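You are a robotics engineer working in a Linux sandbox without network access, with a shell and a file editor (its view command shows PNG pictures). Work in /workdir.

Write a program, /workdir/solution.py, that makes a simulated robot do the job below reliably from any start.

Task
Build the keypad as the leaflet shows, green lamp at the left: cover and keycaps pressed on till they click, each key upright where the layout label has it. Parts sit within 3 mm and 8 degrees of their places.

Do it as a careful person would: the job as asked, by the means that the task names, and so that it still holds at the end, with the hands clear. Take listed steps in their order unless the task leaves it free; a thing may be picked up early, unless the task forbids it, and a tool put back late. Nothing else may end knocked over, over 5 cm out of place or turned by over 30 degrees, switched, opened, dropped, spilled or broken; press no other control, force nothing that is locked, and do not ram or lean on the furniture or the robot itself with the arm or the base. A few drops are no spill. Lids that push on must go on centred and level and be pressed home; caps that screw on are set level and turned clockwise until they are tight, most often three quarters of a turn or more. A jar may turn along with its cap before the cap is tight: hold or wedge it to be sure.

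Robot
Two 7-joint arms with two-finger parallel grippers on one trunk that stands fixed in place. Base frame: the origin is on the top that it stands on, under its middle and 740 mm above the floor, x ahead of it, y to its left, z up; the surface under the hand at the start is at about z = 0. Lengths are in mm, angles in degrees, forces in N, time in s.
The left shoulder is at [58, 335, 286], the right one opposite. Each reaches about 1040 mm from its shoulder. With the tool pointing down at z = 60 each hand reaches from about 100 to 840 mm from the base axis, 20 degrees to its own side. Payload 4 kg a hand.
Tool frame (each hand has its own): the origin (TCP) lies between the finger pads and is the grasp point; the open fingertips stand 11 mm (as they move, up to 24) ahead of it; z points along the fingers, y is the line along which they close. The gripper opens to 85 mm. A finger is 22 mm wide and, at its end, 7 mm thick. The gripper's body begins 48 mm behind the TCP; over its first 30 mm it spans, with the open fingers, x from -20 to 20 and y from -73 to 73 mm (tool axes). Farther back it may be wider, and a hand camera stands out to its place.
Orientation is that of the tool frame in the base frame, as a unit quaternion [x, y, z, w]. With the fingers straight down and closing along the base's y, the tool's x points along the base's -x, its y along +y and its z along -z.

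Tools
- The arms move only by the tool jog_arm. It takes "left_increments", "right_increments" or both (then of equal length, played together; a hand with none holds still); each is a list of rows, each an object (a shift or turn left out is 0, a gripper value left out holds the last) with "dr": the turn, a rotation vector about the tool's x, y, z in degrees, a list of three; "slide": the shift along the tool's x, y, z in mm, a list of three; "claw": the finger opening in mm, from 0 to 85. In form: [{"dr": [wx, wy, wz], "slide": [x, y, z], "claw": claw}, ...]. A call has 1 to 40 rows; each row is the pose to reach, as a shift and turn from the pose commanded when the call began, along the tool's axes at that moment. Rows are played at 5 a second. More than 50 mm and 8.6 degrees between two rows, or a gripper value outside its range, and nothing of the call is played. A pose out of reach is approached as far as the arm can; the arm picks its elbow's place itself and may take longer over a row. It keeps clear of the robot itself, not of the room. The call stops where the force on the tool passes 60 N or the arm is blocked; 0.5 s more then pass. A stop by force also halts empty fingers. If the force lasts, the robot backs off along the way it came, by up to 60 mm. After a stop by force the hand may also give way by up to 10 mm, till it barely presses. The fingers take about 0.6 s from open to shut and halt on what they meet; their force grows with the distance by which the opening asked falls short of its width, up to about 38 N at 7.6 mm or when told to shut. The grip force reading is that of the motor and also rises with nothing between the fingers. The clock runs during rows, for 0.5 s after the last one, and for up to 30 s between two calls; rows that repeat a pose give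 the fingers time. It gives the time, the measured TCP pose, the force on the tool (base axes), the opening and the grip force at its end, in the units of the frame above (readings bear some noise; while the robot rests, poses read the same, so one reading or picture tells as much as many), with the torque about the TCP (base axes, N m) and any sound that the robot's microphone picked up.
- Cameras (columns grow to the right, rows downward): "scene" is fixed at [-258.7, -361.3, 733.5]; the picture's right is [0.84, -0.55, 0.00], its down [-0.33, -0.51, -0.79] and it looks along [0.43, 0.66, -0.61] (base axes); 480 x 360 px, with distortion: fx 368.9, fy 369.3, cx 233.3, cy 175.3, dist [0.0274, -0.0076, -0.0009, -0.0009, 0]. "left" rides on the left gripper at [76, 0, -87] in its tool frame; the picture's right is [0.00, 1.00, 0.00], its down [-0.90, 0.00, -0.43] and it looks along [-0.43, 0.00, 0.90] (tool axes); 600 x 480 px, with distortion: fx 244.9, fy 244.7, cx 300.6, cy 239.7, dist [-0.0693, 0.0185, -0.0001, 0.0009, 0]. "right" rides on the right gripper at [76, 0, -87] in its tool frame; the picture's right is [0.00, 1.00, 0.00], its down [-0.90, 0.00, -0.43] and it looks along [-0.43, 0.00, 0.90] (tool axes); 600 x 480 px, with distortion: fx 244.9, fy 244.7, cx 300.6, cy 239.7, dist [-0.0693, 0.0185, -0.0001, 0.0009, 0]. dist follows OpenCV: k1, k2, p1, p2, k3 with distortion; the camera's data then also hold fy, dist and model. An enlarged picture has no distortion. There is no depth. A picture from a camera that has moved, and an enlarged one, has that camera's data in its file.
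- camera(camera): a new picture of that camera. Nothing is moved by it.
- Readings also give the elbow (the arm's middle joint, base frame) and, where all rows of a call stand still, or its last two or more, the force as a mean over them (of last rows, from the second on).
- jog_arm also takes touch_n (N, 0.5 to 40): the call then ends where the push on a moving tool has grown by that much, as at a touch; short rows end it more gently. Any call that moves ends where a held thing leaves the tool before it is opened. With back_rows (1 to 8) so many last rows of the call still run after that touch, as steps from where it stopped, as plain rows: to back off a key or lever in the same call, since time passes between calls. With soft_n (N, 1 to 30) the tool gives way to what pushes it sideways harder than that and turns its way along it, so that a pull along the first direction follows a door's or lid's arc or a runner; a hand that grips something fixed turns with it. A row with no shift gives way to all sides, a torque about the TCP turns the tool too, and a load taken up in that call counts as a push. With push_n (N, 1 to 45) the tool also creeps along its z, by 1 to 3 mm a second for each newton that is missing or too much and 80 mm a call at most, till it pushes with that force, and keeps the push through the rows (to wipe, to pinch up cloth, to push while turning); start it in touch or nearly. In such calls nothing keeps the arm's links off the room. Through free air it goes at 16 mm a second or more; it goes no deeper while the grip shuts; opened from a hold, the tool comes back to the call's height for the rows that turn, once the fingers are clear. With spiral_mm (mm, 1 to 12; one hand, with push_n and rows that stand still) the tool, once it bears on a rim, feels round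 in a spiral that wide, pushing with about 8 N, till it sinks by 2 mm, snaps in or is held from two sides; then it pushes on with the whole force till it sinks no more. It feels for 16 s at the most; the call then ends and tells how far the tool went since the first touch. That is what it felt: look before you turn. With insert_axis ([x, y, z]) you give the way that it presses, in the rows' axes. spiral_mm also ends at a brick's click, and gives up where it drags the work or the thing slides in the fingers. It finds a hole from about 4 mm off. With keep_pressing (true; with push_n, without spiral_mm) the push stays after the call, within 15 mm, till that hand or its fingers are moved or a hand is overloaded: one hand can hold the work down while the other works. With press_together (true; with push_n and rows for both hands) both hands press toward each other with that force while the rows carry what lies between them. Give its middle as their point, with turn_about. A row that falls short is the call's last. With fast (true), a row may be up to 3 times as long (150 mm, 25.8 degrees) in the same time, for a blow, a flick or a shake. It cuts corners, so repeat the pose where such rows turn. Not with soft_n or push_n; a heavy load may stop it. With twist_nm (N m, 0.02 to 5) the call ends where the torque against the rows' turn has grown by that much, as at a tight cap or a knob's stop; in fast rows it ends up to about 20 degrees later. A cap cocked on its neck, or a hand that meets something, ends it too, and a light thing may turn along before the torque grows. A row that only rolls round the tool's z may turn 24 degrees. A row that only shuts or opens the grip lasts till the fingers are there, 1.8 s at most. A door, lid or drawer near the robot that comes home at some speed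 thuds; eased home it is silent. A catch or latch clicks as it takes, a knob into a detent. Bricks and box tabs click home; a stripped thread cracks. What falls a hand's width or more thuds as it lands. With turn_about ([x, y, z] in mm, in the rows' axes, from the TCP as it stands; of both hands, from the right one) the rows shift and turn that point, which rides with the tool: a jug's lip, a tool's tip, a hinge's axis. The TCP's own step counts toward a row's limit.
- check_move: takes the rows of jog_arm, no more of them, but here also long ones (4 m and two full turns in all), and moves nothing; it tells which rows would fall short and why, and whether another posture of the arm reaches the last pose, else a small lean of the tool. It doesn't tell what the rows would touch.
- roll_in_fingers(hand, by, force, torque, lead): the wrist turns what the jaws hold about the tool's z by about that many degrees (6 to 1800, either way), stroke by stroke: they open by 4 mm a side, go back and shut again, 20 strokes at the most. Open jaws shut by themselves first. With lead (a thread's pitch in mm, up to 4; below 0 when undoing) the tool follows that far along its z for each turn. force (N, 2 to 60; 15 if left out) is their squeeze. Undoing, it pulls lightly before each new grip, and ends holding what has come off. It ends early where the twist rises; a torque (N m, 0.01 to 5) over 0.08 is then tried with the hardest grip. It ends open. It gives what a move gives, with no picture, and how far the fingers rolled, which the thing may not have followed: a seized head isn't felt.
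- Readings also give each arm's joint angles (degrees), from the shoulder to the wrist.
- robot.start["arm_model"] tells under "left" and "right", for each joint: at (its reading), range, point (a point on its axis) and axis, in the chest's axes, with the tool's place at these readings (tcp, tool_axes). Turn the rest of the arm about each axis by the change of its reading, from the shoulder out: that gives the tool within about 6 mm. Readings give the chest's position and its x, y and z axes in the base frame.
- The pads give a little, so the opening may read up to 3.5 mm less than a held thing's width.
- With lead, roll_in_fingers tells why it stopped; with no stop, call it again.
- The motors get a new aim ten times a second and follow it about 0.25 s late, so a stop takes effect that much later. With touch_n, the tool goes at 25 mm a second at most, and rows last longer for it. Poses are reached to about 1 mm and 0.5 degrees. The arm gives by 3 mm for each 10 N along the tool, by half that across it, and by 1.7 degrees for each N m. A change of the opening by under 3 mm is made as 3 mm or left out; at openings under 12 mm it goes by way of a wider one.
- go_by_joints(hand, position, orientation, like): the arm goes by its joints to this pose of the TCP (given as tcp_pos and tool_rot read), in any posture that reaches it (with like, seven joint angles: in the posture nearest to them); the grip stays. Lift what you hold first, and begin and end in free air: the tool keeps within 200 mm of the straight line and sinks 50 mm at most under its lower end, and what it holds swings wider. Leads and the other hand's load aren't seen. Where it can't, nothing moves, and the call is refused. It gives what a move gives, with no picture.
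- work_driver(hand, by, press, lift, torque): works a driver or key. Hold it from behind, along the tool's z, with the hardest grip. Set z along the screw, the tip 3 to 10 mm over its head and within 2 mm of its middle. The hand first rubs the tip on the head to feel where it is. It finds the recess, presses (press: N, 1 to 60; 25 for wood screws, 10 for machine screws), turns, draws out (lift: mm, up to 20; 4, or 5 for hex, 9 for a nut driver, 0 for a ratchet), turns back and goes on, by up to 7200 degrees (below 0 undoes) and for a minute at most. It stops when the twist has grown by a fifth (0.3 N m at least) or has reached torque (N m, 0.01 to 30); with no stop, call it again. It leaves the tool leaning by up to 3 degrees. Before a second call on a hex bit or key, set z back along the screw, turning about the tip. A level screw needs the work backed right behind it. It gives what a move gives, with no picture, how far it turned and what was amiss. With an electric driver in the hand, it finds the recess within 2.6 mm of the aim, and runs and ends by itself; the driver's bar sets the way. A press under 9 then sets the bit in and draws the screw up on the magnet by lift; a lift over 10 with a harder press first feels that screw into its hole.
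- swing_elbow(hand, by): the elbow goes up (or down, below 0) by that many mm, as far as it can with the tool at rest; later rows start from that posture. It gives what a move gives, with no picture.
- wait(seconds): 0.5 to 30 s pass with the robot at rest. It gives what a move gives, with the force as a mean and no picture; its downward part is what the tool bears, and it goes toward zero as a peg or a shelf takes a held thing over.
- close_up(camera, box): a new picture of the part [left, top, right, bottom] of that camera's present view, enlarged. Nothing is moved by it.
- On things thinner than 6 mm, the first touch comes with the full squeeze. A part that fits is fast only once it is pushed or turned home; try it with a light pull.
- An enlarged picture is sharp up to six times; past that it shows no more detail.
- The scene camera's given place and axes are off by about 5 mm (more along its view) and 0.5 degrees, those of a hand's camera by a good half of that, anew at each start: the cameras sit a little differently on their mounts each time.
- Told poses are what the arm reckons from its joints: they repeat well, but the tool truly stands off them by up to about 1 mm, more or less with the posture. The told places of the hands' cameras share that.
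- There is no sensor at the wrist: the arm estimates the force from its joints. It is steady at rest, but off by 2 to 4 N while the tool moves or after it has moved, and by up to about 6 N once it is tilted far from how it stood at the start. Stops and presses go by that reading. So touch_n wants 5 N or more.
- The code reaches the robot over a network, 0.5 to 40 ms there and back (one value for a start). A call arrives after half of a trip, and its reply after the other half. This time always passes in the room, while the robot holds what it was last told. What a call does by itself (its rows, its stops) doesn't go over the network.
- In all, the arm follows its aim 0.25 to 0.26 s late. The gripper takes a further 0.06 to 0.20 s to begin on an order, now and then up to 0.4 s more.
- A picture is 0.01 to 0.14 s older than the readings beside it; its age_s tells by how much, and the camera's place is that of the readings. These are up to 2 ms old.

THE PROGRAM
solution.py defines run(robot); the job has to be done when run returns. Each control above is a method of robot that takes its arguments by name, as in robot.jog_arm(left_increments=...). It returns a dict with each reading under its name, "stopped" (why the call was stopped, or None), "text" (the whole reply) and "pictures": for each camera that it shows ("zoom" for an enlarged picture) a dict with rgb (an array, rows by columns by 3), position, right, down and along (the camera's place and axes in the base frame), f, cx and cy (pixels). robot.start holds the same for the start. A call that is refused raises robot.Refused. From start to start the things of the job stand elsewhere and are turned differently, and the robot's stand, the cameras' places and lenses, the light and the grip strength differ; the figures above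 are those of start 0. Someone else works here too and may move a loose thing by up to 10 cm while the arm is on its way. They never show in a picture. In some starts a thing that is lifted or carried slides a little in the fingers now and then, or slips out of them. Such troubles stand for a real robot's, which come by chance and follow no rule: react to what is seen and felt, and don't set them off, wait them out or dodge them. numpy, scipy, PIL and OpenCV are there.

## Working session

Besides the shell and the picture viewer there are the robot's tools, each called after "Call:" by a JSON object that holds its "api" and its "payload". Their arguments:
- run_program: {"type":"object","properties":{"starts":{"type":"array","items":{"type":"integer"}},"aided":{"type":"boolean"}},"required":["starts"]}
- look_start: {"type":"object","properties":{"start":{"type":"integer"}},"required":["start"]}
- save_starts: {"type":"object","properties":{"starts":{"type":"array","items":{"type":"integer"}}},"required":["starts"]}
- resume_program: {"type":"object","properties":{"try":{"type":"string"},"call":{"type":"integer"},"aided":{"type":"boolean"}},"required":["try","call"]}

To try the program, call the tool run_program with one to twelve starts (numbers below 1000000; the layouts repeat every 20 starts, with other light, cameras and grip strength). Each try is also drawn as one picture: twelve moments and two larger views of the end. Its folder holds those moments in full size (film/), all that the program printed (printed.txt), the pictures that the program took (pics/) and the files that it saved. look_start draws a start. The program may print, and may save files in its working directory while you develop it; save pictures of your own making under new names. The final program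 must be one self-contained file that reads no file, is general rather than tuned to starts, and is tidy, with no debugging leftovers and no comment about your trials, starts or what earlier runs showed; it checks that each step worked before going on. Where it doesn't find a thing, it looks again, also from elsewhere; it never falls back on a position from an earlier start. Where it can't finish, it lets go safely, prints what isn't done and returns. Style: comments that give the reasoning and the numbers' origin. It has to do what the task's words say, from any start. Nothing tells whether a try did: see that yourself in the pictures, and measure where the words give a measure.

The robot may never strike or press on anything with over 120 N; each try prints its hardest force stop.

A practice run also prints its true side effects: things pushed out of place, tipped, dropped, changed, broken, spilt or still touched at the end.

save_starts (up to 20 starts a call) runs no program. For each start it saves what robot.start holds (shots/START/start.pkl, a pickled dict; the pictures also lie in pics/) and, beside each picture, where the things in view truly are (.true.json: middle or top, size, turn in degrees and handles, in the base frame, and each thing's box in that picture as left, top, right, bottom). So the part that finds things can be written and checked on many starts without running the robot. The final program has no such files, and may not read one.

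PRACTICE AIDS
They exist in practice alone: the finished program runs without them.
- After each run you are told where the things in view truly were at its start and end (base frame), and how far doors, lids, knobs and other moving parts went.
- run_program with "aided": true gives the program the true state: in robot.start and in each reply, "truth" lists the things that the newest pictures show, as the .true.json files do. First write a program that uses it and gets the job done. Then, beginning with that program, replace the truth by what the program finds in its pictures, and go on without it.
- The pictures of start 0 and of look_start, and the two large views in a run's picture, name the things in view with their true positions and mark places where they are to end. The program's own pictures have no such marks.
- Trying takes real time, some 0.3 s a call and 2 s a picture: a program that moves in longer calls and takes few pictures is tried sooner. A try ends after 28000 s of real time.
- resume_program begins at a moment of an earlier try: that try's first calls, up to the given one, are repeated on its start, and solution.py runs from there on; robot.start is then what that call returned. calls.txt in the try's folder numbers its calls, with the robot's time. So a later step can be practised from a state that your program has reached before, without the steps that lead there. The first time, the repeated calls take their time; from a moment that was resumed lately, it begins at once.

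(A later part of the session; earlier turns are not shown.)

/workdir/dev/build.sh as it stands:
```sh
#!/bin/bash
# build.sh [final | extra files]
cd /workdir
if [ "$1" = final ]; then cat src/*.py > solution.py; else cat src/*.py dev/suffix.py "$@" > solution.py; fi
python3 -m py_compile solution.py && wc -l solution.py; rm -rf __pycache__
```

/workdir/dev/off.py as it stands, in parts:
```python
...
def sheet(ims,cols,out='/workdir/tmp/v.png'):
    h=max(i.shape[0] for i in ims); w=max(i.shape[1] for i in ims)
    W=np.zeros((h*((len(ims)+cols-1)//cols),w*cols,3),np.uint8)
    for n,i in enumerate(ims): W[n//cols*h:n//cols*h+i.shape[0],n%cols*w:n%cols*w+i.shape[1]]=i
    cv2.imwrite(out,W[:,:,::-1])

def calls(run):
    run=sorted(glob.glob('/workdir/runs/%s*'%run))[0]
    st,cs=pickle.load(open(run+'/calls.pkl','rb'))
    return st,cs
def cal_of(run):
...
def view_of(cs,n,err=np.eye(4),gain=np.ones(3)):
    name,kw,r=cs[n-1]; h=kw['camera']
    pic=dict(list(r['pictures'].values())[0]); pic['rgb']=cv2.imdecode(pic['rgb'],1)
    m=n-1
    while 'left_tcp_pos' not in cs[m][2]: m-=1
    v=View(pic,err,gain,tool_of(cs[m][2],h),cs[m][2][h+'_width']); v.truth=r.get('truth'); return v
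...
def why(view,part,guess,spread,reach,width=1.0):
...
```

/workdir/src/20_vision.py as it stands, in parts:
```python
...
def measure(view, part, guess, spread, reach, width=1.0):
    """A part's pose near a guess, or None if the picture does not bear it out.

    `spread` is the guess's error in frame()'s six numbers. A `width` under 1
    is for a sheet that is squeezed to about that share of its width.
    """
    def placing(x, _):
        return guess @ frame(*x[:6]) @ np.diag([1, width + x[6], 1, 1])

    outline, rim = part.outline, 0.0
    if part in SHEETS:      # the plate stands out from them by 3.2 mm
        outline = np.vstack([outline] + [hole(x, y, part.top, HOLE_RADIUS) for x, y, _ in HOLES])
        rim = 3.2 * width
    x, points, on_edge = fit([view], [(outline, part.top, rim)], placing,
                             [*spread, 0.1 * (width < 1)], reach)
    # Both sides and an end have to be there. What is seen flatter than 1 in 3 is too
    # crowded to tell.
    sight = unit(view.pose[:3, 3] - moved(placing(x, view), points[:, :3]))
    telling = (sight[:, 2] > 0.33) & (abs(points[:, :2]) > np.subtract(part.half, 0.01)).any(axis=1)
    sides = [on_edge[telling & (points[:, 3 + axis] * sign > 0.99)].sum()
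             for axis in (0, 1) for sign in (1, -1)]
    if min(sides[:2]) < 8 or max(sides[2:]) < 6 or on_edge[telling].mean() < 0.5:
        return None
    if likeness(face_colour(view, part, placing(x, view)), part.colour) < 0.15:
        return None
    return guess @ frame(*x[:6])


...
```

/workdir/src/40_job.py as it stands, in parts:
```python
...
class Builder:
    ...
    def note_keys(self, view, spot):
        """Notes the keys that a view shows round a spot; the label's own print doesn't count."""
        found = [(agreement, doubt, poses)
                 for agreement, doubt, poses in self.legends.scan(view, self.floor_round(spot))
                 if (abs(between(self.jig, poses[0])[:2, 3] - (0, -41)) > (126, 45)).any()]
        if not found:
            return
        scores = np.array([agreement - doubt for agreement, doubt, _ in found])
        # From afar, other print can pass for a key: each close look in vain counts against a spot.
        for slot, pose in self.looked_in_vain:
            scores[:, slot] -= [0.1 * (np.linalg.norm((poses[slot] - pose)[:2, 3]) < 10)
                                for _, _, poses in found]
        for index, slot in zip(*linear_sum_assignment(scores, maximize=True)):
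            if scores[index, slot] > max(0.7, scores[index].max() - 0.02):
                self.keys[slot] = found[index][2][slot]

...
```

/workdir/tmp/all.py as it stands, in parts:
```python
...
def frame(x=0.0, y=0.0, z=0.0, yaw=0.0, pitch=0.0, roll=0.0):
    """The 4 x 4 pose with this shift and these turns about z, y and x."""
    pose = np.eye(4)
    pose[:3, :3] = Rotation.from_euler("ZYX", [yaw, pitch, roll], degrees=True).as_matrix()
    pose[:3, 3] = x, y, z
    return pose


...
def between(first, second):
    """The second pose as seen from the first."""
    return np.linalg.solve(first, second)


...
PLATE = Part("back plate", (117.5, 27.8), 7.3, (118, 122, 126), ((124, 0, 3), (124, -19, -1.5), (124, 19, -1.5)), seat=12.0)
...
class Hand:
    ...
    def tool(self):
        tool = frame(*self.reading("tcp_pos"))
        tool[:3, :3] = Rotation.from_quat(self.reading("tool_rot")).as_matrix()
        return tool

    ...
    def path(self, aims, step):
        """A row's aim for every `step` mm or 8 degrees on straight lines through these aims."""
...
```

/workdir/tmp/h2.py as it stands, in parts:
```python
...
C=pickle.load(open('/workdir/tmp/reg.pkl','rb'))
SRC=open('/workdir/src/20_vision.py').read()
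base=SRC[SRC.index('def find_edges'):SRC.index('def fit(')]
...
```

```bash
cd /workdir; grep -n "read [0-9]* 0\.[0-6]" runs/046_start*/log.txt | cut -c1-170 | sed 's/  */ /g'; cat > tmp/h10.py <<'E'
import sys,re; sys.path.insert(0,'/workdir/dev')
from off import *
r='046_start49'
st,cs=calls(r); err=cal_of(r)[0][0]
ims=[]
v=view_of(cs,50,err); p=frame(274.21,536.49,30.31,-89.84,0.16,-0.12); g=between(v.tool,p)
v=view_of(cs,52,err); ims.append(why(v,PLATE,v.tool@g,(4,2,3,2,3,2),6))
for n in (291,341,456):
    while cs[n-1][0]!='close_up': n-=1
    v=view_of(cs,n,err); ims.append(np.clip(v.rgb,0,255).astype(np.uint8))
sheet(ims,2)
E
python3 tmp/h10.py
```

```text
runs/046_start34/log.txt:415: read 8 0.65 other 0.60 [260.88 331.24 41.3 -89.4 0.13 0.07] vs guess [-0.17 0.18 0.5 ] [([261.0, 331.0, 49.0], -91.0, 1, [41.0, 56
runs/046_start45/log.txt:419: read 7 0.47 other 0.61 [ 339.71 -105.35 42.17 -88.83 0.1 0.54] vs guess [-0.48 -1.11 1.2 ] [([339.0, -106.0, 50.0], -89.0, 1, [4
runs/046_start47/log.txt:492: read 7 0.55 other 0.59 [ 289.17 -157.1 41.53 -89.82 0.11 0.42] vs guess [-0.13 -0.46 0.21] [([288.0, -156.0, 49.0], -91.0, 1, [4
runs/046_start49/log.txt:394: read 4 0.58 other 0.49 [347.09 175.64 4. -91.26 0. 0. ] vs guess [-1.06 0.26 -1.81] [([347.0, 175.0, 12.0], -90.0, 0, [4.0, 19.
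runs/046_start49/log.txt:465: read 6 0.49 other 0.51 [366.16 173.97 4. -86.69 0. 0. ] vs guess [-0.34 0.26 -0.62] [([366.0, 173.0, 12.0], -87.0, 0, [4.0, 19.
runs/046_start49/log.txt:597: read 11 0.23 other 0.28 [264.91 338.8 4. 78.22 0. 0. ] vs guess [ 6.63 -7.81 -13.76] [([206.0, 333.0, 12.0], -92.0, 0, [4.0,
runs/046_start49/log.txt:680: read 14 0.68 other 0.51 [352.4 227.17 4. -92.89 0. 0. ] vs guess [ 0.23 -0.21 0.44] [([289.0, 443.0, 38.0], -90.0, 0, [30.0, 4
[-0.62  0.32  0.03  0.01  0.09 -0.07  0.  ] [(31, 28), (31, 29), (14, 6), (0, 0)] [110.95 112.17 111.19] like 0.92 marks 0.00
```

View /workdir/tmp/v.png

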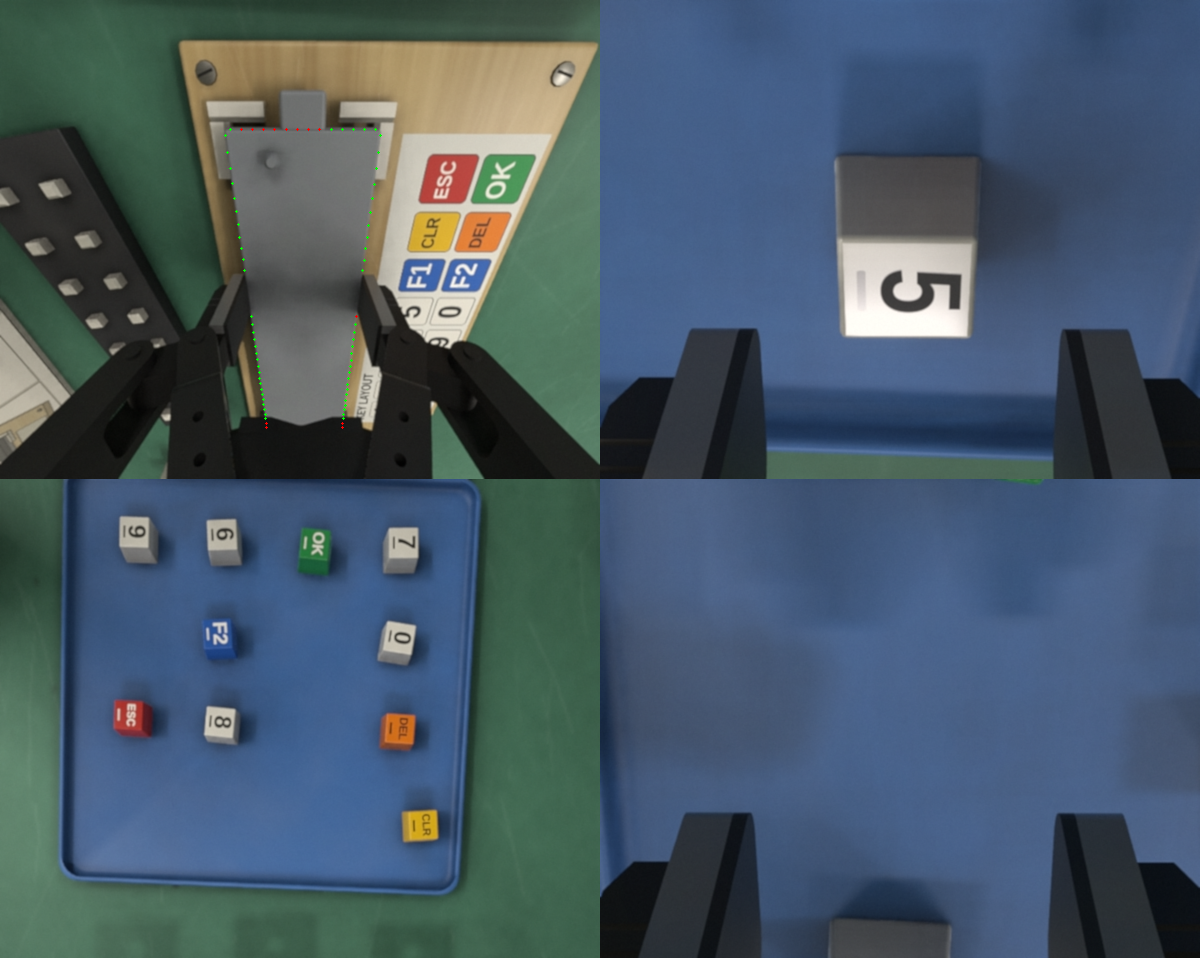

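```bash
cd /workdir; python3 - <<'E'
def sub(f,a,b):
    s=open(f).read(); assert s.count(a)==1,(f,a,s.count(a)); open(f,'w').write(s.replace(a,b))
sub('src/20_vision.py','max(sides[2:]) < 6','max(sides[2:]) < 4')
sub('src/40_job.py','[0.1 * (np.linalg.norm((poses','[0.05 * (np.linalg.norm((poses')
E
dev/build.sh
```

```text
1612 solution.py
```

Call:
{"api": "run_program", "payload": {"starts": [20,21,24,26,30,32,33,35,37,38,39,43], "aided": true}}

```text
start 20: the program ran to its end; ended at 850 s after 491 calls; force stops 0; side effects: none; picture: runs/053_start20/film.png
truly, at the start (base frame, mm): keypad back plate middle [38.0, 636.0, 7.0], turned 105.0 degrees; keypad circuit sheet middle [382.0, 630.0, 28.0], turned -91.0 degrees; rubber dome sheet middle [300.0, 634.0, 31.0], turned -89.0 degrees; keypad cover middle [384.0, 339.0, 8.0], turned -89.0 degrees; keycap middle [263.0, -65.0, 12.0], turned -99.0 degrees; keycap middle [216.0, -59.0, 12.0], turned -93.0 degrees; keycap middle [314.0, -71.0, 12.0], turned -96.0 degrees; keycap middle [229.0, 44.0, 12.0], turned -101.0 degrees; keycap middle [361.0, -80.0, 12.0], turned -96.0 degrees; keycap middle [326.0, 26.0, 12.0], turned -93.0 degrees; keycap middle [319.0, -23.0, 12.0], turned -95.0 degrees; keycap middle [222.0, -6.0, 12.0], turned -99.0 degrees; keycap middle [285.0, 86.0, 12.0], turned -94.0 degrees; keycap middle [383.0, 71.0, 12.0], turned -95.0 degrees; keycap middle [272.0, -15.0, 12.0], turned -102.0 degrees; keycap middle [237.0, 92.0, 12.0], turned -98.0 degrees
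truly, at the end (base frame, mm): keypad back plate middle [275.0, 332.0, 19.0], turned -90.0 degrees; keypad cover middle [275.0, 338.0, 28.0], turned -90.0 degrees; keycap middle [289.0, 433.0, 38.0], turned -90.0 degrees; keycap middle [289.0, 406.0, 38.0], turned -88.0 degrees; keycap middle [289.0, 379.0, 38.0], turned -90.0 degrees; keycap middle [289.0, 352.0, 38.0], turned -89.0 degrees; keycap middle [289.0, 325.0, 38.0], turned -88.0 degrees; keycap middle [289.0, 298.0, 38.0], turned -91.0 degrees; keycap middle [289.0, 271.0, 38.0], turned -89.0 degrees; keycap middle [289.0, 244.0, 38.0], turned -90.0 degrees; keycap middle [262.0, 433.0, 38.0], turned -90.0 degrees; keycap middle [262.0, 406.0, 38.0], turned -89.0 degrees; keycap middle [262.0, 379.0, 38.0], turned -90.0 degrees; keycap middle [262.0, 352.0, 38.0], turned -88.0 degrees; keycap middle [262.0, 325.0, 38.0], turned -90.0 degrees; keycap middle [262.0, 298.0, 38.0], turned -90.0 degrees
#488 The keypad is built.
calls 491 real s 1023

start 21: the program ran to its end; ended at 670 s after 395 calls; force stops 0; side effects: none; picture: runs/053_start21/film.png
truly, at the start (base frame, mm): keypad back plate middle [131.0, 572.0, 7.0], turned -147.0 degrees; keypad circuit sheet middle [432.0, 530.0, 28.0], turned -91.0 degrees; rubber dome sheet middle [350.0, 535.0, 31.0], turned -89.0 degrees; keypad cover middle [422.0, 268.0, 8.0], turned -93.0 degrees; keycap middle [300.0, -139.0, 12.0], turned -85.0 degrees; keycap middle [253.0, -145.0, 12.0], turned -80.0 degrees; keycap middle [350.0, -133.0, 12.0], turned -82.0 degrees; keycap middle [241.0, -42.0, 12.0], turned -88.0 degrees; keycap middle [398.0, -130.0, 12.0], turned -82.0 degrees; keycap middle [339.0, -36.0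, 12.0], turned -79.0 degrees; keycap middle [344.0, -86.0, 12.0], turned -81.0 degrees; keycap middle [246.0, -92.0, 12.0], turned -85.0 degrees; keycap middle [285.0, 12.0, 12.0], turned -80.0 degrees; keycap middle [384.0, 21.0, 12.0], turned -82.0 degrees; keycap middle [297.0, -89.0, 12.0], turned -88.0 degrees; keycap middle [237.0, 7.0, 12.0], turned -84.0 degrees
truly, at the end (base frame, mm): keypad back plate middle [246.0, -16.0, 16.0], turned -87.0 degrees; keypad cover middle [246.0, -11.0, 25.0], turned -87.0 degrees; keycap middle [255.0, 84.0, 37.0], turned -87.0 degrees; keycap middle [256.0, 57.0, 37.0], turned -86.0 degrees; keycap middle [257.0, 30.0, 36.0], turned -88.0 degrees; keycap middle [259.0, 3.0, 35.0], turned -88.0 degrees; keycap middle [260.0, -24.0, 34.0], turned -87.0 degrees; keycap middle [262.0, -51.0, 33.0], turned -88.0 degrees; keycap middle [263.0, -78.0, 32.0], turned -88.0 degrees; keycap middle [264.0, -104.0, 31.0], turned -87.0 degrees; keycap middle [228.0, 83.0, 37.0], turned -90.0 degrees; keycap middle [229.0, 56.0, 36.0], turned -88.0 degrees; keycap middle [230.0, 29.0, 36.0], turned -88.0 degrees; keycap middle [232.0, 2.0, 35.0], turned -87.0 degrees; keycap middle [389.0, -30.0, 12.0], turned -91.0 degrees; keycap middle [290.0, -41.0, 12.0], turned -82.0 degrees
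#366 key 4 of the near row: the keycap does not go onto its stem; trying again
#371 key 4 of the near row: the left arm fell short of its aim; trying again
#373 key 4 of the near row: the left arm fell short of its aim; trying again
#376 key 4 of the near row: the left arm fell short of its aim; trying again
#378 key 4 of the near row: the left arm fell short of its aim; trying again
#381 key 4 of the near row: the left arm fell short of its aim; trying again
#383 key 4 of the near row: the left arm fell short of its aim; trying again
#386 key 4 of the near row: the left arm fell short of its aim; trying again
#389 key 4 of the near row: the left arm fell short of its aim; trying again
#391 key 4 of the near row: the left arm fell short of its aim; trying again
#392 Stopped: key 4 of the near row did not work in 10 tries. Not done: key 4 of the near row, and all that follows it.
calls 395 real s 808

start 24: the program ran to its end; ended at 903 s after 536 calls; force stops 0; side effects: none; picture: runs/053_start24/film.png
truly, at the start (base frame, mm): keypad back plate middle [138.0, 585.0, 7.0], turned 153.0 degrees; keypad circuit sheet middle [442.0, 585.0, 28.0], turned -93.0 degrees; rubber dome sheet middle [350.0, 584.0, 31.0], turned -89.0 degrees; keypad cover middle [439.0, 361.0, 8.0], turned -83.0 degrees; keycap middle [200.0, -113.0, 12.0], turned -98.0 degrees; keycap middle [153.0, -108.0, 12.0], turned -93.0 degrees; keycap middle [250.0, -119.0, 12.0], turned -95.0 degrees; keycap middle [165.0, -5.0, 12.0], turned -101.0 degrees; keycap middle [298.0, -127.0, 12.0], turned -95.0 degrees; keycap middle [262.0, -21.0, 12.0], turned -92.0 degrees; keycap middle [255.0, -71.0, 12.0], turned -95.0 degrees; keycap middle [158.0, -54.0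, 12.0], turned -98.0 degrees; keycap middle [220.0, 37.0, 12.0], turned -93.0 degrees; keycap middle [318.0, 24.0, 12.0], turned -95.0 degrees; keycap middle [209.0, -63.0, 12.0], turned -101.0 degrees; keycap middle [172.0, 43.0, 12.0], turned -97.0 degrees
truly, at the end (base frame, mm): keypad back plate middle [326.0, 281.0, 19.0], turned -90.0 degrees; keypad cover middle [326.0, 287.0, 28.0], turned -90.0 degrees; keycap middle [340.0, 381.0, 38.0], turned -90.0 degrees; keycap middle [339.0, 354.0, 38.0], turned -93.0 degrees; keycap middle [339.0, 327.0, 38.0], turned -90.0 degrees; keycap middle [339.0, 300.0, 38.0], turned -90.0 degrees; keycap middle [339.0, 273.0, 38.0], turned -90.0 degrees; keycap middle [339.0, 246.0, 38.0], turned -88.0 degrees; keycap middle [339.0, 219.0, 38.0], turned -90.0 degrees; keycap middle [339.0, 192.0, 38.0], turned -90.0 degrees; keycap middle [313.0, 381.0, 38.0], turned -90.0 degrees; keycap middle [312.0, 354.0, 38.0], turned -93.0 degrees; keycap middle [312.0, 327.0, 38.0], turned -91.0 degrees; keycap middle [312.0, 300.0, 38.0], turned -90.0 degrees; keycap middle [312.0, 273.0, 38.0], turned -91.0 degrees; keycap middle [312.0, 246.0, 38.0], turned -91.0 degrees
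#67 laying the circuit sheet: the circuit sheet is no longer where it was; trying again
#89 laying the circuit sheet: the circuit sheet is not in the fingers; trying again
#471 key 6 of the near row: the keycap is not seen where it was; trying again
#532 The keypad is built.
calls 536 real s 1074

start 26: the program ran to its end; ended at 865 s after 570 calls; force stops 0; side effects: none; picture: runs/053_start26/film.png
truly, at the start (base frame, mm): keypad back plate middle [148.0, 652.0, 7.0], turned 175.0 degrees; keypad circuit sheet middle [432.0, 680.0, 28.0], turned -91.0 degrees; rubber dome sheet middle [350.0, 685.0, 31.0], turned -89.0 degrees; keypad cover middle [424.0, 340.0, 8.0], turned -93.0 degrees; keycap middle [202.0, -15.0, 12.0], turned -89.0 degrees; keycap middle [155.0, -18.0, 12.0], turned -83.0 degrees; keycap middle [253.0, -13.0, 12.0], turned -86.0 degrees; keycap middle [150.0, 86.0, 12.0], turned -91.0 degrees; keycap middle [301.0, -13.0, 12.0], turned -86.0 degrees; keycap middle [249.0, 85.0, 12.0], turned -83.0 degrees; keycap middle [250.0, 35.0, 12.0], turned -85.0 degrees; keycap middle [152.0, 36.0, 12.0], turned -89.0 degrees; keycap middle [198.0, 137.0, 12.0], turned -84.0 degrees; keycap middle [297.0, 139.0, 12.0], turned -85.0 degrees; keycap middle [203.0, 36.0, 12.0], turned -92.0 degrees; keycap middle [150.0, 135.0, 12.0], turned -88.0 degrees
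truly, at the end (base frame, mm): keypad back plate middle [326.0, 382.0, 19.0], turned -90.0 degrees; keypad cover middle [326.0, 388.0, 28.0], turned -90.0 degrees; keycap middle [339.0, 483.0, 38.0], turned -90.0 degrees; keycap middle [339.0, 456.0, 38.0], turned -90.0 degrees; keycap middle [339.0, 429.0, 38.0], turned -92.0 degrees; keycap middle [339.0, 402.0, 38.0], turned -90.0 degrees; keycap middle [339.0, 375.0, 38.0], turned -89.0 degrees; keycap middle [339.0, 348.0, 38.0], turned -89.0 degrees; keycap middle [339.0, 321.0, 38.0], turned -91.0 degrees; keycap middle [339.0, 294.0, 38.0], turned -89.0 degrees; keycap middle [312.0, 483.0, 38.0], turned -89.0 degrees; keycap middle [312.0, 456.0, 38.0], turned -91.0 degrees; keycap middle [312.0, 429.0, 38.0], turned -89.0 degrees; keycap middle [312.0, 402.0, 38.0], turned -87.0 degrees; keycap middle [312.0, 375.0, 38.0], turned -92.0 degrees; keycap middle [312.0, 348.0, 38.0], turned -90.0 degrees
#484 key 5 of the near row: the keycap is not seen where it was; trying again
#567 The keypad is built.
calls 570 real s 928

start 30: the program ran to its end; ended at 762 s after 471 calls; force stops 0; side effects: none; picture: runs/053_start30/film.png
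truly, at the start (base frame, mm): keypad back plate middle [92.0, 601.0, 7.0], turned 72.0 degrees; keypad circuit sheet middle [432.0, 631.0, 28.0], turned -89.0 degrees; rubber dome sheet middle [350.0, 634.0, 31.0], turned -89.0 degrees; keypad cover middle [426.0, 338.0, 8.0], turned -90.0 degrees; keycap middle [194.0, -21.0, 12.0], turned -105.0 degrees; keycap middle [148.0, -10.0, 12.0], turned -99.0 degrees; keycap middle [244.0, -32.0, 12.0], turned -102.0 degrees; keycap middle [172.0, 91.0, 12.0], turned -107.0 degrees; keycap middle [290.0, -46.0, 12.0], turned -102.0 degrees; keycap middle [267.0, 63.0, 12.0], turned -99.0 degrees; keycap middle [254.0, 15.0, 12.0], turned -101.0 degrees; keycap middle [160.0, 42.0, 12.0], turned -105.0 degrees; keycap middle [232.0, 127.0, 12.0], turned -100.0 degrees; keycap middle [328.0, 102.0, 12.0], turned -101.0 degrees; keycap middle [209.0, 28.0, 12.0], turned -108.0 degrees; keycap middle [185.0, 138.0, 12.0], turned -104.0 degrees
truly, at the end (base frame, mm): keypad back plate middle [325.0, 332.0, 19.0], turned -90.0 degrees; keypad cover middle [325.0, 338.0, 28.0], turned -91.0 degrees; keycap middle [340.0, 432.0, 38.0], turned -90.0 degrees; keycap middle [339.0, 405.0, 38.0], turned -91.0 degrees; keycap middle [339.0, 378.0, 38.0], turned -90.0 degrees; keycap middle [339.0, 351.0, 38.0], turned -89.0 degrees; keycap middle [339.0, 324.0, 38.0], turned -90.0 degrees; keycap middle [339.0, 297.0, 38.0], turned -90.0 degrees; keycap middle [338.0, 270.0, 38.0], turned -93.0 degrees; keycap middle [338.0, 243.0, 38.0], turned -90.0 degrees; keycap middle [313.0, 433.0, 38.0], turned -91.0 degrees; keycap middle [312.0, 406.0, 38.0], turned -90.0 degrees; keycap middle [312.0, 379.0, 38.0], turned -92.0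 degrees; keycap middle [312.0, 352.0, 38.0], turned -90.0 degrees; keycap middle [312.0, 325.0, 38.0], turned -91.0 degrees; keycap middle [312.0, 298.0, 38.0], turned -91.0 degrees
#36 laying the back plate: the back plate is no longer where it was; trying again
#467 The keypad is built.
calls 471 real s 875

start 32: the program ran to its end; ended at 762 s after 465 calls; force stops 0; side effects: none; picture: runs/053_start32/film.png
truly, at the start (base frame, mm): keypad back plate middle [144.0, 544.0, 7.0], turned 153.0 degrees; keypad circuit sheet middle [432.0, 580.0, 28.0], turned -91.0 degrees; rubber dome sheet middle [350.0, 584.0, 31.0], turned -89.0 degrees; keypad cover middle [432.0, 371.0, 8.0], turned -87.0 degrees; keycap middle [216.0, -109.0, 12.0], turned -93.0 degrees; keycap middle [169.0, -109.0, 12.0], turned -87.0 degrees; keycap middle [267.0, -110.0, 12.0], turned -89.0 degrees; keycap middle [171.0, -6.0, 12.0], turned -95.0 degrees; keycap middle [316.0, -113.0, 12.0], turned -89.0 degrees; keycap middle [269.0, -12.0, 12.0], turned -86.0 degrees; keycap middle [267.0, -62.0, 12.0], turned -89.0 degrees; keycap middle [169.0, -55.0, 12.0], turned -93.0 degrees; keycap middle [221.0, 42.0, 12.0], turned -87.0 degrees; keycap middle [321.0, 39.0, 12.0], turned -89.0 degrees; keycap middle [220.0, -59.0, 12.0], turned -95.0 degrees; keycap middle [173.0, 43.0, 12.0], turned -92.0 degrees
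truly, at the end (base frame, mm): keypad back plate middle [325.0, 282.0, 19.0], turned -90.0 degrees; keypad cover middle [325.0, 288.0, 28.0], turned -90.0 degrees; keycap middle [339.0, 383.0, 38.0], turned -92.0 degrees; keycap middle [339.0, 356.0, 38.0], turned -89.0 degrees; keycap middle [339.0, 329.0, 38.0], turned -90.0 degrees; keycap middle [339.0, 302.0, 38.0], turned -91.0 degrees; keycap middle [339.0, 275.0, 38.0], turned -91.0 degrees; keycap middle [339.0, 248.0, 38.0], turned -93.0 degrees; keycap middle [339.0, 221.0, 38.0], turned -91.0 degrees; keycap middle [339.0, 194.0, 38.0], turned -93.0 degrees; keycap middle [312.0, 383.0, 38.0], turned -91.0 degrees; keycap middle [312.0, 356.0, 38.0], turned -91.0 degrees; keycap middle [312.0, 329.0, 38.0], turned -90.0 degrees; keycap middle [312.0, 302.0, 38.0], turned -90.0 degrees; keycap middle [312.0, 275.0, 38.0], turned -92.0 degrees; keycap middle [312.0, 248.0, 38.0], turned -90.0 degrees
#44 laying the back plate: the back plate is no longer where it was; trying again
#462 The keypad is built.
calls 465 real s 915

start 33: the program ran to its end; ended at 905 s after 582 calls; force stops 0; side effects: none; picture: runs/053_start33/film.png
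truly, at the start (base frame, mm): keypad back plate middle [107.0, 62.0, 7.0], turned 92.0 degrees; keypad circuit sheet middle [432.0, 380.0, 28.0], turned -91.0 degrees; rubber dome sheet middle [350.0, 384.0, 31.0], turned -89.0 degrees; keypad cover middle [435.0, 73.0, 8.0], turned -93.0 degrees; keycap middle [270.0, -299.0, 12.0], turned -101.0 degrees; keycap middle [223.0, -293.0, 12.0], turned -95.0 degrees; keycap middle [320.0, -307.0, 12.0], turned -97.0 degrees; keycap middle [239.0, -190.0, 12.0], turned -103.0 degrees; keycap middle [368.0, -317.0, 12.0], turned -97.0 degrees; keycap middle [336.0, -210.0, 12.0], turned -94.0 degrees; keycap middle [327.0, -259.0, 12.0], turned -97.0 degrees; keycap middle [231.0, -239.0, 12.0], turned -101.0 degrees; keycap middle [296.0, -150.0, 12.0], turned -96.0 degrees; keycap middle [394.0, -167.0, 12.0], turned -97.0 degrees; keycap middle [281.0, -250.0, 12.0], turned -104.0 degrees; keycap middle [249.0, -142.0, 12.0], turned -100.0 degrees
truly, at the end (base frame, mm): keypad back plate middle [326.0, 82.0, 19.0], turned -90.0 degrees; keypad circuit sheet middle [325.0, 89.0, 20.0], turned -90.0 degrees; rubber dome sheet middle [326.0, 89.0, 24.0], turned -90.0 degrees; keypad cover middle [325.0, 88.0, 28.0], turned -90.0 degrees; keycap middle [338.0, 183.0, 38.0], turned -90.0 degrees; keycap middle [338.0, 156.0, 38.0], turned -90.0 degrees; keycap middle [339.0, 129.0, 38.0], turned -91.0 degrees; keycap middle [339.0, 102.0, 38.0], turned -90.0 degrees; keycap middle [339.0, 75.0, 38.0], turned -93.0 degrees; keycap middle [339.0, 48.0, 38.0], turned -89.0 degrees; keycap middle [339.0, 21.0, 38.0], turned -92.0 degrees; keycap middle [340.0, -6.0, 38.0], turned -89.0 degrees; keycap middle [311.0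, 183.0, 38.0], turned -90.0 degrees; keycap middle [311.0, 156.0, 38.0], turned -90.0 degrees; keycap middle [312.0, 129.0, 38.0], turned -88.0 degrees; keycap middle [312.0, 102.0, 38.0], turned -90.0 degrees
#222 pressing the cover on: stopped in row 5 (right hand): the held thing left the tool; the commanded pose is now the measured one; trying again
#448 key 3 of the near row: the keycap is not seen where it was; trying again
#578 The keypad is built.
calls 582 real s 1094

start 35: the program ran to its end; ended at 744 s after 467 calls; force stops 0; side effects: none; picture: runs/053_start35/film.png
truly, at the start (base frame, mm): keypad back plate middle [89.0, 547.0, 7.0], turned 20.0 degrees; keypad circuit sheet middle [432.0, 580.0, 28.0], turned -91.0 degrees; rubber dome sheet middle [350.0, 584.0, 31.0], turned -89.0 degrees; keypad cover middle [432.0, 374.0, 8.0], turned -72.0 degrees; keycap middle [233.0, -87.0, 12.0], turned -101.0 degrees; keycap middle [187.0, -81.0, 12.0], turned -95.0 degrees; keycap middle [284.0, -95.0, 12.0], turned -97.0 degrees; keycap middle [203.0, 22.0, 12.0], turned -103.0 degrees; keycap middle [331.0, -105.0, 12.0], turned -97.0 degrees; keycap middle [300.0, 2.0, 12.0], turned -94.0 degrees; keycap middle [290.0, -47.0, 12.0], turned -97.0 degrees; keycap middle [194.0, -27.0, 12.0], turned -101.0 degrees; keycap middle [260.0, 62.0, 12.0], turned -96.0 degrees; keycap middle [358.0, 45.0, 12.0], turned -97.0 degrees; keycap middle [244.0, -38.0, 12.0], turned -104.0 degrees; keycap middle [213.0, 70.0, 12.0], turned -100.0 degrees
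truly, at the end (base frame, mm): keypad back plate middle [326.0, 282.0, 19.0], turned -90.0 degrees; keypad cover middle [326.0, 288.0, 28.0], turned -90.0 degrees; keycap middle [339.0, 382.0, 38.0], turned -91.0 degrees; keycap middle [339.0, 355.0, 38.0], turned -91.0 degrees; keycap middle [339.0, 328.0, 38.0], turned -91.0 degrees; keycap middle [339.0, 301.0, 38.0], turned -89.0 degrees; keycap middle [339.0, 274.0, 38.0], turned -90.0 degrees; keycap middle [339.0, 247.0, 38.0], turned -90.0 degrees; keycap middle [339.0, 220.0, 38.0], turned -90.0 degrees; keycap middle [339.0, 193.0, 38.0], turned -90.0 degrees; keycap middle [312.0, 382.0, 38.0], turned -89.0 degrees; keycap middle [312.0, 355.0, 38.0], turned -90.0 degrees; keycap middle [312.0, 328.0, 38.0], turned -93.0 degrees; keycap middle [312.0, 301.0, 38.0], turned -90.0 degrees; keycap middle [312.0, 274.0, 38.0], turned -91.0 degrees; keycap middle [312.0, 247.0, 38.0], turned -90.0 degrees
#463 The keypad is built.
calls 467 real s 872

start 37: the program ran to its end; ended at 1242 s after 745 calls; force stops 0; side effects: none; picture: runs/053_start37/film.png
truly, at the start (base frame, mm): keypad back plate middle [123.0, 646.0, 7.0], turned -101.0 degrees; keypad circuit sheet middle [432.0, 680.0, 28.0], turned -91.0 degrees; rubber dome sheet middle [350.0, 684.0, 31.0], turned -89.0 degrees; keypad cover middle [441.0, 368.0, 8.0], turned -89.0 degrees; keycap middle [323.0, -5.0, 12.0], turned -71.0 degrees; keycap middle [279.0, -22.0, 12.0], turned -65.0 degrees; keycap middle [371.0, 14.0, 12.0], turned -67.0 degrees; keycap middle [242.0, 74.0, 12.0], turned -73.0 degrees; keycap middle [417.0, 29.0, 12.0], turned -67.0 degrees; keycap middle [336.0, 106.0, 12.0],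 turned -64.0 degrees; keycap middle [352.0, 59.0, 12.0], turned -67.0 degrees; keycap middle [259.0, 28.0, 12.0], turned -71.0 degrees; keycap middle [271.0, 138.0, 12.0], turned -65.0 degrees; keycap middle [364.0, 172.0, 12.0], turned -67.0 degrees; keycap middle [308.0, 44.0, 12.0], turned -73.0 degrees; keycap middle [226.0, 121.0, 12.0], turned -70.0 degrees
truly, at the end (base frame, mm): keypad back plate middle [325.0, 382.0, 19.0], turned -90.0 degrees; keypad circuit sheet middle [324.0, 388.0, 20.0], turned -90.0 degrees; rubber dome sheet middle [325.0, 388.0, 24.0], turned -90.0 degrees; keypad cover middle [325.0, 388.0, 29.0], turned -90.0 degrees; keycap middle [323.0, -5.0, 12.0], turned -71.0 degrees; keycap middle [279.0, -22.0, 12.0], turned -65.0 degrees; keycap middle [371.0, 14.0, 12.0], turned -67.0 degrees; keycap middle [242.0, 74.0, 12.0], turned -73.0 degrees; keycap middle [417.0, 29.0, 12.0], turned -67.0 degrees; keycap middle [336.0, 106.0, 12.0], turned -64.0 degrees; keycap middle [352.0, 59.0, 12.0], turned -67.0 degrees; keycap middle [259.0, 28.0, 12.0], turned -71.0 degrees; keycap middle [271.0, 138.0, 12.0], turned -65.0 degrees; keycap middle [364.0, 172.0, 12.0], turned -67.0 degrees; keycap middle [308.0, 44.0, 12.0], turned -73.0 degrees; keycap middle [226.0, 121.0, 12.0], turned -70.0 degrees
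#255 pressing the cover on: stopped in row 2 (left hand): the held thing left the tool; the commanded pose is now the measured one; trying again
#742 Stopped: pressing the cover on did not work in 10 tries. Not done: pressing the cover on, and all that follows it.
calls 745 real s 1623

start 38: the program ran to its end; ended at 862 s after 513 calls; force stops 0; side effects: none; picture: runs/053_start38/film.png
truly, at the start (base frame, mm): keypad back plate middle [70.0, 626.0, 7.0], turned -116.0 degrees; keypad circuit sheet middle [432.0, 680.0, 28.0], turned -91.0 degrees; rubber dome sheet middle [350.0, 684.0, 31.0], turned -89.0 degrees; keypad cover middle [431.0, 390.0, 8.0], turned -88.0 degrees; keycap middle [198.0, 20.0, 12.0], turned -111.0 degrees; keycap middle [153.0, 34.0, 12.0], turned -105.0 degrees; keycap middle [246.0, 4.0, 12.0], turned -107.0 degrees; keycap middle [186.0, 132.0, 12.0], turned -113.0 degrees; keycap middle [291.0, -14.0, 12.0], turned -107.0 degrees; keycap middle [278.0, 96.0, 12.0], turned -104.0 degrees; keycap middle [261.0, 50.0, 12.0], turned -107.0 degrees; keycap middle [169.0, 86.0, 12.0], turned -110.0 degrees; keycap middle [249.0, 163.0, 12.0], turned -105.0 degrees; keycap middle [342.0, 129.0, 12.0], turned -107.0 degrees; keycap middle [217.0, 67.0, 12.0], turned -113.0 degrees; keycap middle [204.0, 178.0, 12.0], turned -109.0 degrees
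truly, at the end (base frame, mm): keypad back plate middle [325.0, 381.0, 19.0], turned -90.0 degrees; keypad cover middle [325.0, 387.0, 28.0], turned -90.0 degrees; keycap middle [338.0, 482.0, 38.0], turned -91.0 degrees; keycap middle [339.0, 455.0, 38.0], turned -91.0 degrees; keycap middle [339.0, 428.0, 38.0], turned -88.0 degrees; keycap middle [339.0, 401.0, 38.0], turned -90.0 degrees; keycap middle [339.0, 374.0, 38.0], turned -92.0 degrees; keycap middle [339.0, 347.0, 38.0], turned -90.0 degrees; keycap middle [339.0, 320.0, 38.0], turned -89.0 degrees; keycap middle [339.0, 293.0, 38.0], turned -91.0 degrees; keycap middle [311.0, 482.0, 38.0], turned -90.0 degrees; keycap middle [312.0, 455.0, 38.0], turned -90.0 degrees; keycap middle [312.0, 428.0, 38.0], turned -91.0 degrees; keycap middle [312.0, 401.0, 38.0], turned -90.0 degrees; keycap middle [312.0, 374.0, 38.0], turned -89.0 degrees; keycap middle [312.0, 347.0, 38.0], turned -91.0 degrees
#509 The keypad is built.
calls 513 real s 1069

start 39: the program ran to its end; ended at 908 s after 514 calls; force stops 0; side effects: none; picture: runs/053_start39/film.png
truly, at the start (base frame, mm): keypad back plate middle [236.0, 504.0, 7.0], turned -55.0 degrees; keypad circuit sheet middle [432.0, 530.0, 28.0], turned -91.0 degrees; rubber dome sheet middle [350.0, 534.0, 31.0], turned -89.0 degrees; keypad cover middle [442.0, 264.0, 8.0], turned 96.0 degrees; keycap middle [244.0, -158.0, 12.0], turned -93.0 degrees; keycap middle [197.0, -157.0, 12.0], turned -88.0 degrees; keycap middle [295.0, -159.0, 12.0], turned -90.0 degrees; keycap middle [200.0, -53.0, 12.0], turned -96.0 degrees; keycap middle [344.0, -163.0, 12.0], turned -90.0 degrees; keycap middle [299.0, -61.0,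 12.0], turned -87.0 degrees; keycap middle [296.0, -111.0, 12.0], turned -90.0 degrees; keycap middle [198.0, -103.0, 12.0], turned -93.0 degrees; keycap middle [251.0, -6.0, 12.0], turned -88.0 degrees; keycap middle [350.0, -11.0, 12.0], turned -90.0 degrees; keycap middle [249.0, -107.0, 12.0], turned -96.0 degrees; keycap middle [203.0, -4.0, 12.0], turned -92.0 degrees
truly, at the end (base frame, mm): keypad back plate middle [325.0, 232.0, 19.0], turned -90.0 degrees; keypad cover middle [325.0, 238.0, 28.0], turned -91.0 degrees; keycap middle [340.0, 332.0, 38.0], turned -90.0 degrees; keycap middle [340.0, 305.0, 38.0], turned -90.0 degrees; keycap middle [339.0, 278.0, 38.0], turned -90.0 degrees; keycap middle [339.0, 251.0, 38.0], turned -92.0 degrees; keycap middle [339.0, 224.0, 38.0], turned -92.0 degrees; keycap middle [338.0, 197.0, 38.0], turned -91.0 degrees; keycap middle [338.0, 170.0, 38.0], turned -90.0 degrees; keycap middle [338.0, 143.0, 38.0], turned -91.0 degrees; keycap middle [313.0, 333.0, 38.0], turned -89.0 degrees; keycap middle [313.0, 306.0, 38.0], turned -90.0 degrees; keycap middle [312.0, 279.0, 38.0], turned -90.0 degrees; keycap middle [312.0, 252.0, 38.0], turned -95.0 degrees; keycap middle [312.0, 225.0, 38.0], turned -90.0 degrees; keycap middle [311.0, 198.0, 38.0], turned -91.0 degrees
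#510 The keypad is built.
calls 514 real s 1104

start 43: the program ran to its end; ended at 813 s after 480 calls; force stops 0; side effects: none; picture: runs/053_start43/film.png
truly, at the start (base frame, mm): keypad back plate middle [173.0, 596.0, 7.0], turned -65.0 degrees; keypad circuit sheet middle [437.0, 583.0, 28.0], turned -94.0 degrees; rubber dome sheet middle [350.0, 584.0, 31.0], turned -89.0 degrees; keypad cover middle [438.0, 273.0, 8.0], turned -93.0 degrees; keycap middle [285.0, -82.0, 12.0], turned -83.0 degrees; keycap middle [238.0, -90.0, 12.0], turned -77.0 degrees; keycap middle [335.0, -74.0, 12.0], turned -80.0 degrees; keycap middle [222.0, 12.0, 12.0], turned -85.0 degrees; keycap middle [383.0, -69.0, 12.0], turned -79.0 degrees; keycap middle [321.0, 23.0, 12.0], turned -76.0 degrees; keycap middle [327.0, -27.0, 12.0], turned -79.0 degrees; keycap middle [229.0, -37.0, 12.0], turned -83.0 degrees; keycap middle [264.0, 68.0, 12.0], turned -78.0 degrees; keycap middle [362.0, 82.0, 12.0], turned -79.0 degrees; keycap middle [280.0, -32.0, 12.0], turned -86.0 degrees; keycap middle [216.0, 61.0, 12.0], turned -82.0 degrees
truly, at the end (base frame, mm): keypad back plate middle [326.0, 282.0, 19.0], turned -90.0 degrees; keypad cover middle [326.0, 288.0, 28.0], turned -90.0 degrees; keycap middle [339.0, 382.0, 38.0], turned -90.0 degrees; keycap middle [339.0, 355.0, 38.0], turned -91.0 degrees; keycap middle [339.0, 328.0, 38.0], turned -89.0 degrees; keycap middle [339.0, 301.0, 38.0], turned -93.0 degrees; keycap middle [339.0, 274.0, 38.0], turned -90.0 degrees; keycap middle [339.0, 247.0, 38.0], turned -90.0 degrees; keycap middle [339.0, 220.0, 38.0], turned -91.0 degrees; keycap middle [339.0, 193.0, 38.0], turned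 -92.0 degrees; keycap middle [312.0, 382.0, 38.0], turned -89.0 degrees; keycap middle [312.0, 355.0, 38.0], turned -93.0 degrees; keycap middle [312.0, 328.0, 38.0], turned -90.0 degrees; keycap middle [312.0, 301.0, 38.0], turned -88.0 degrees; keycap middle [312.0, 274.0, 38.0], turned -88.0 degrees; keycap middle [312.0, 247.0, 38.0], turned -91.0 degrees
#476 The keypad is built.
calls 480 real s 1050
```

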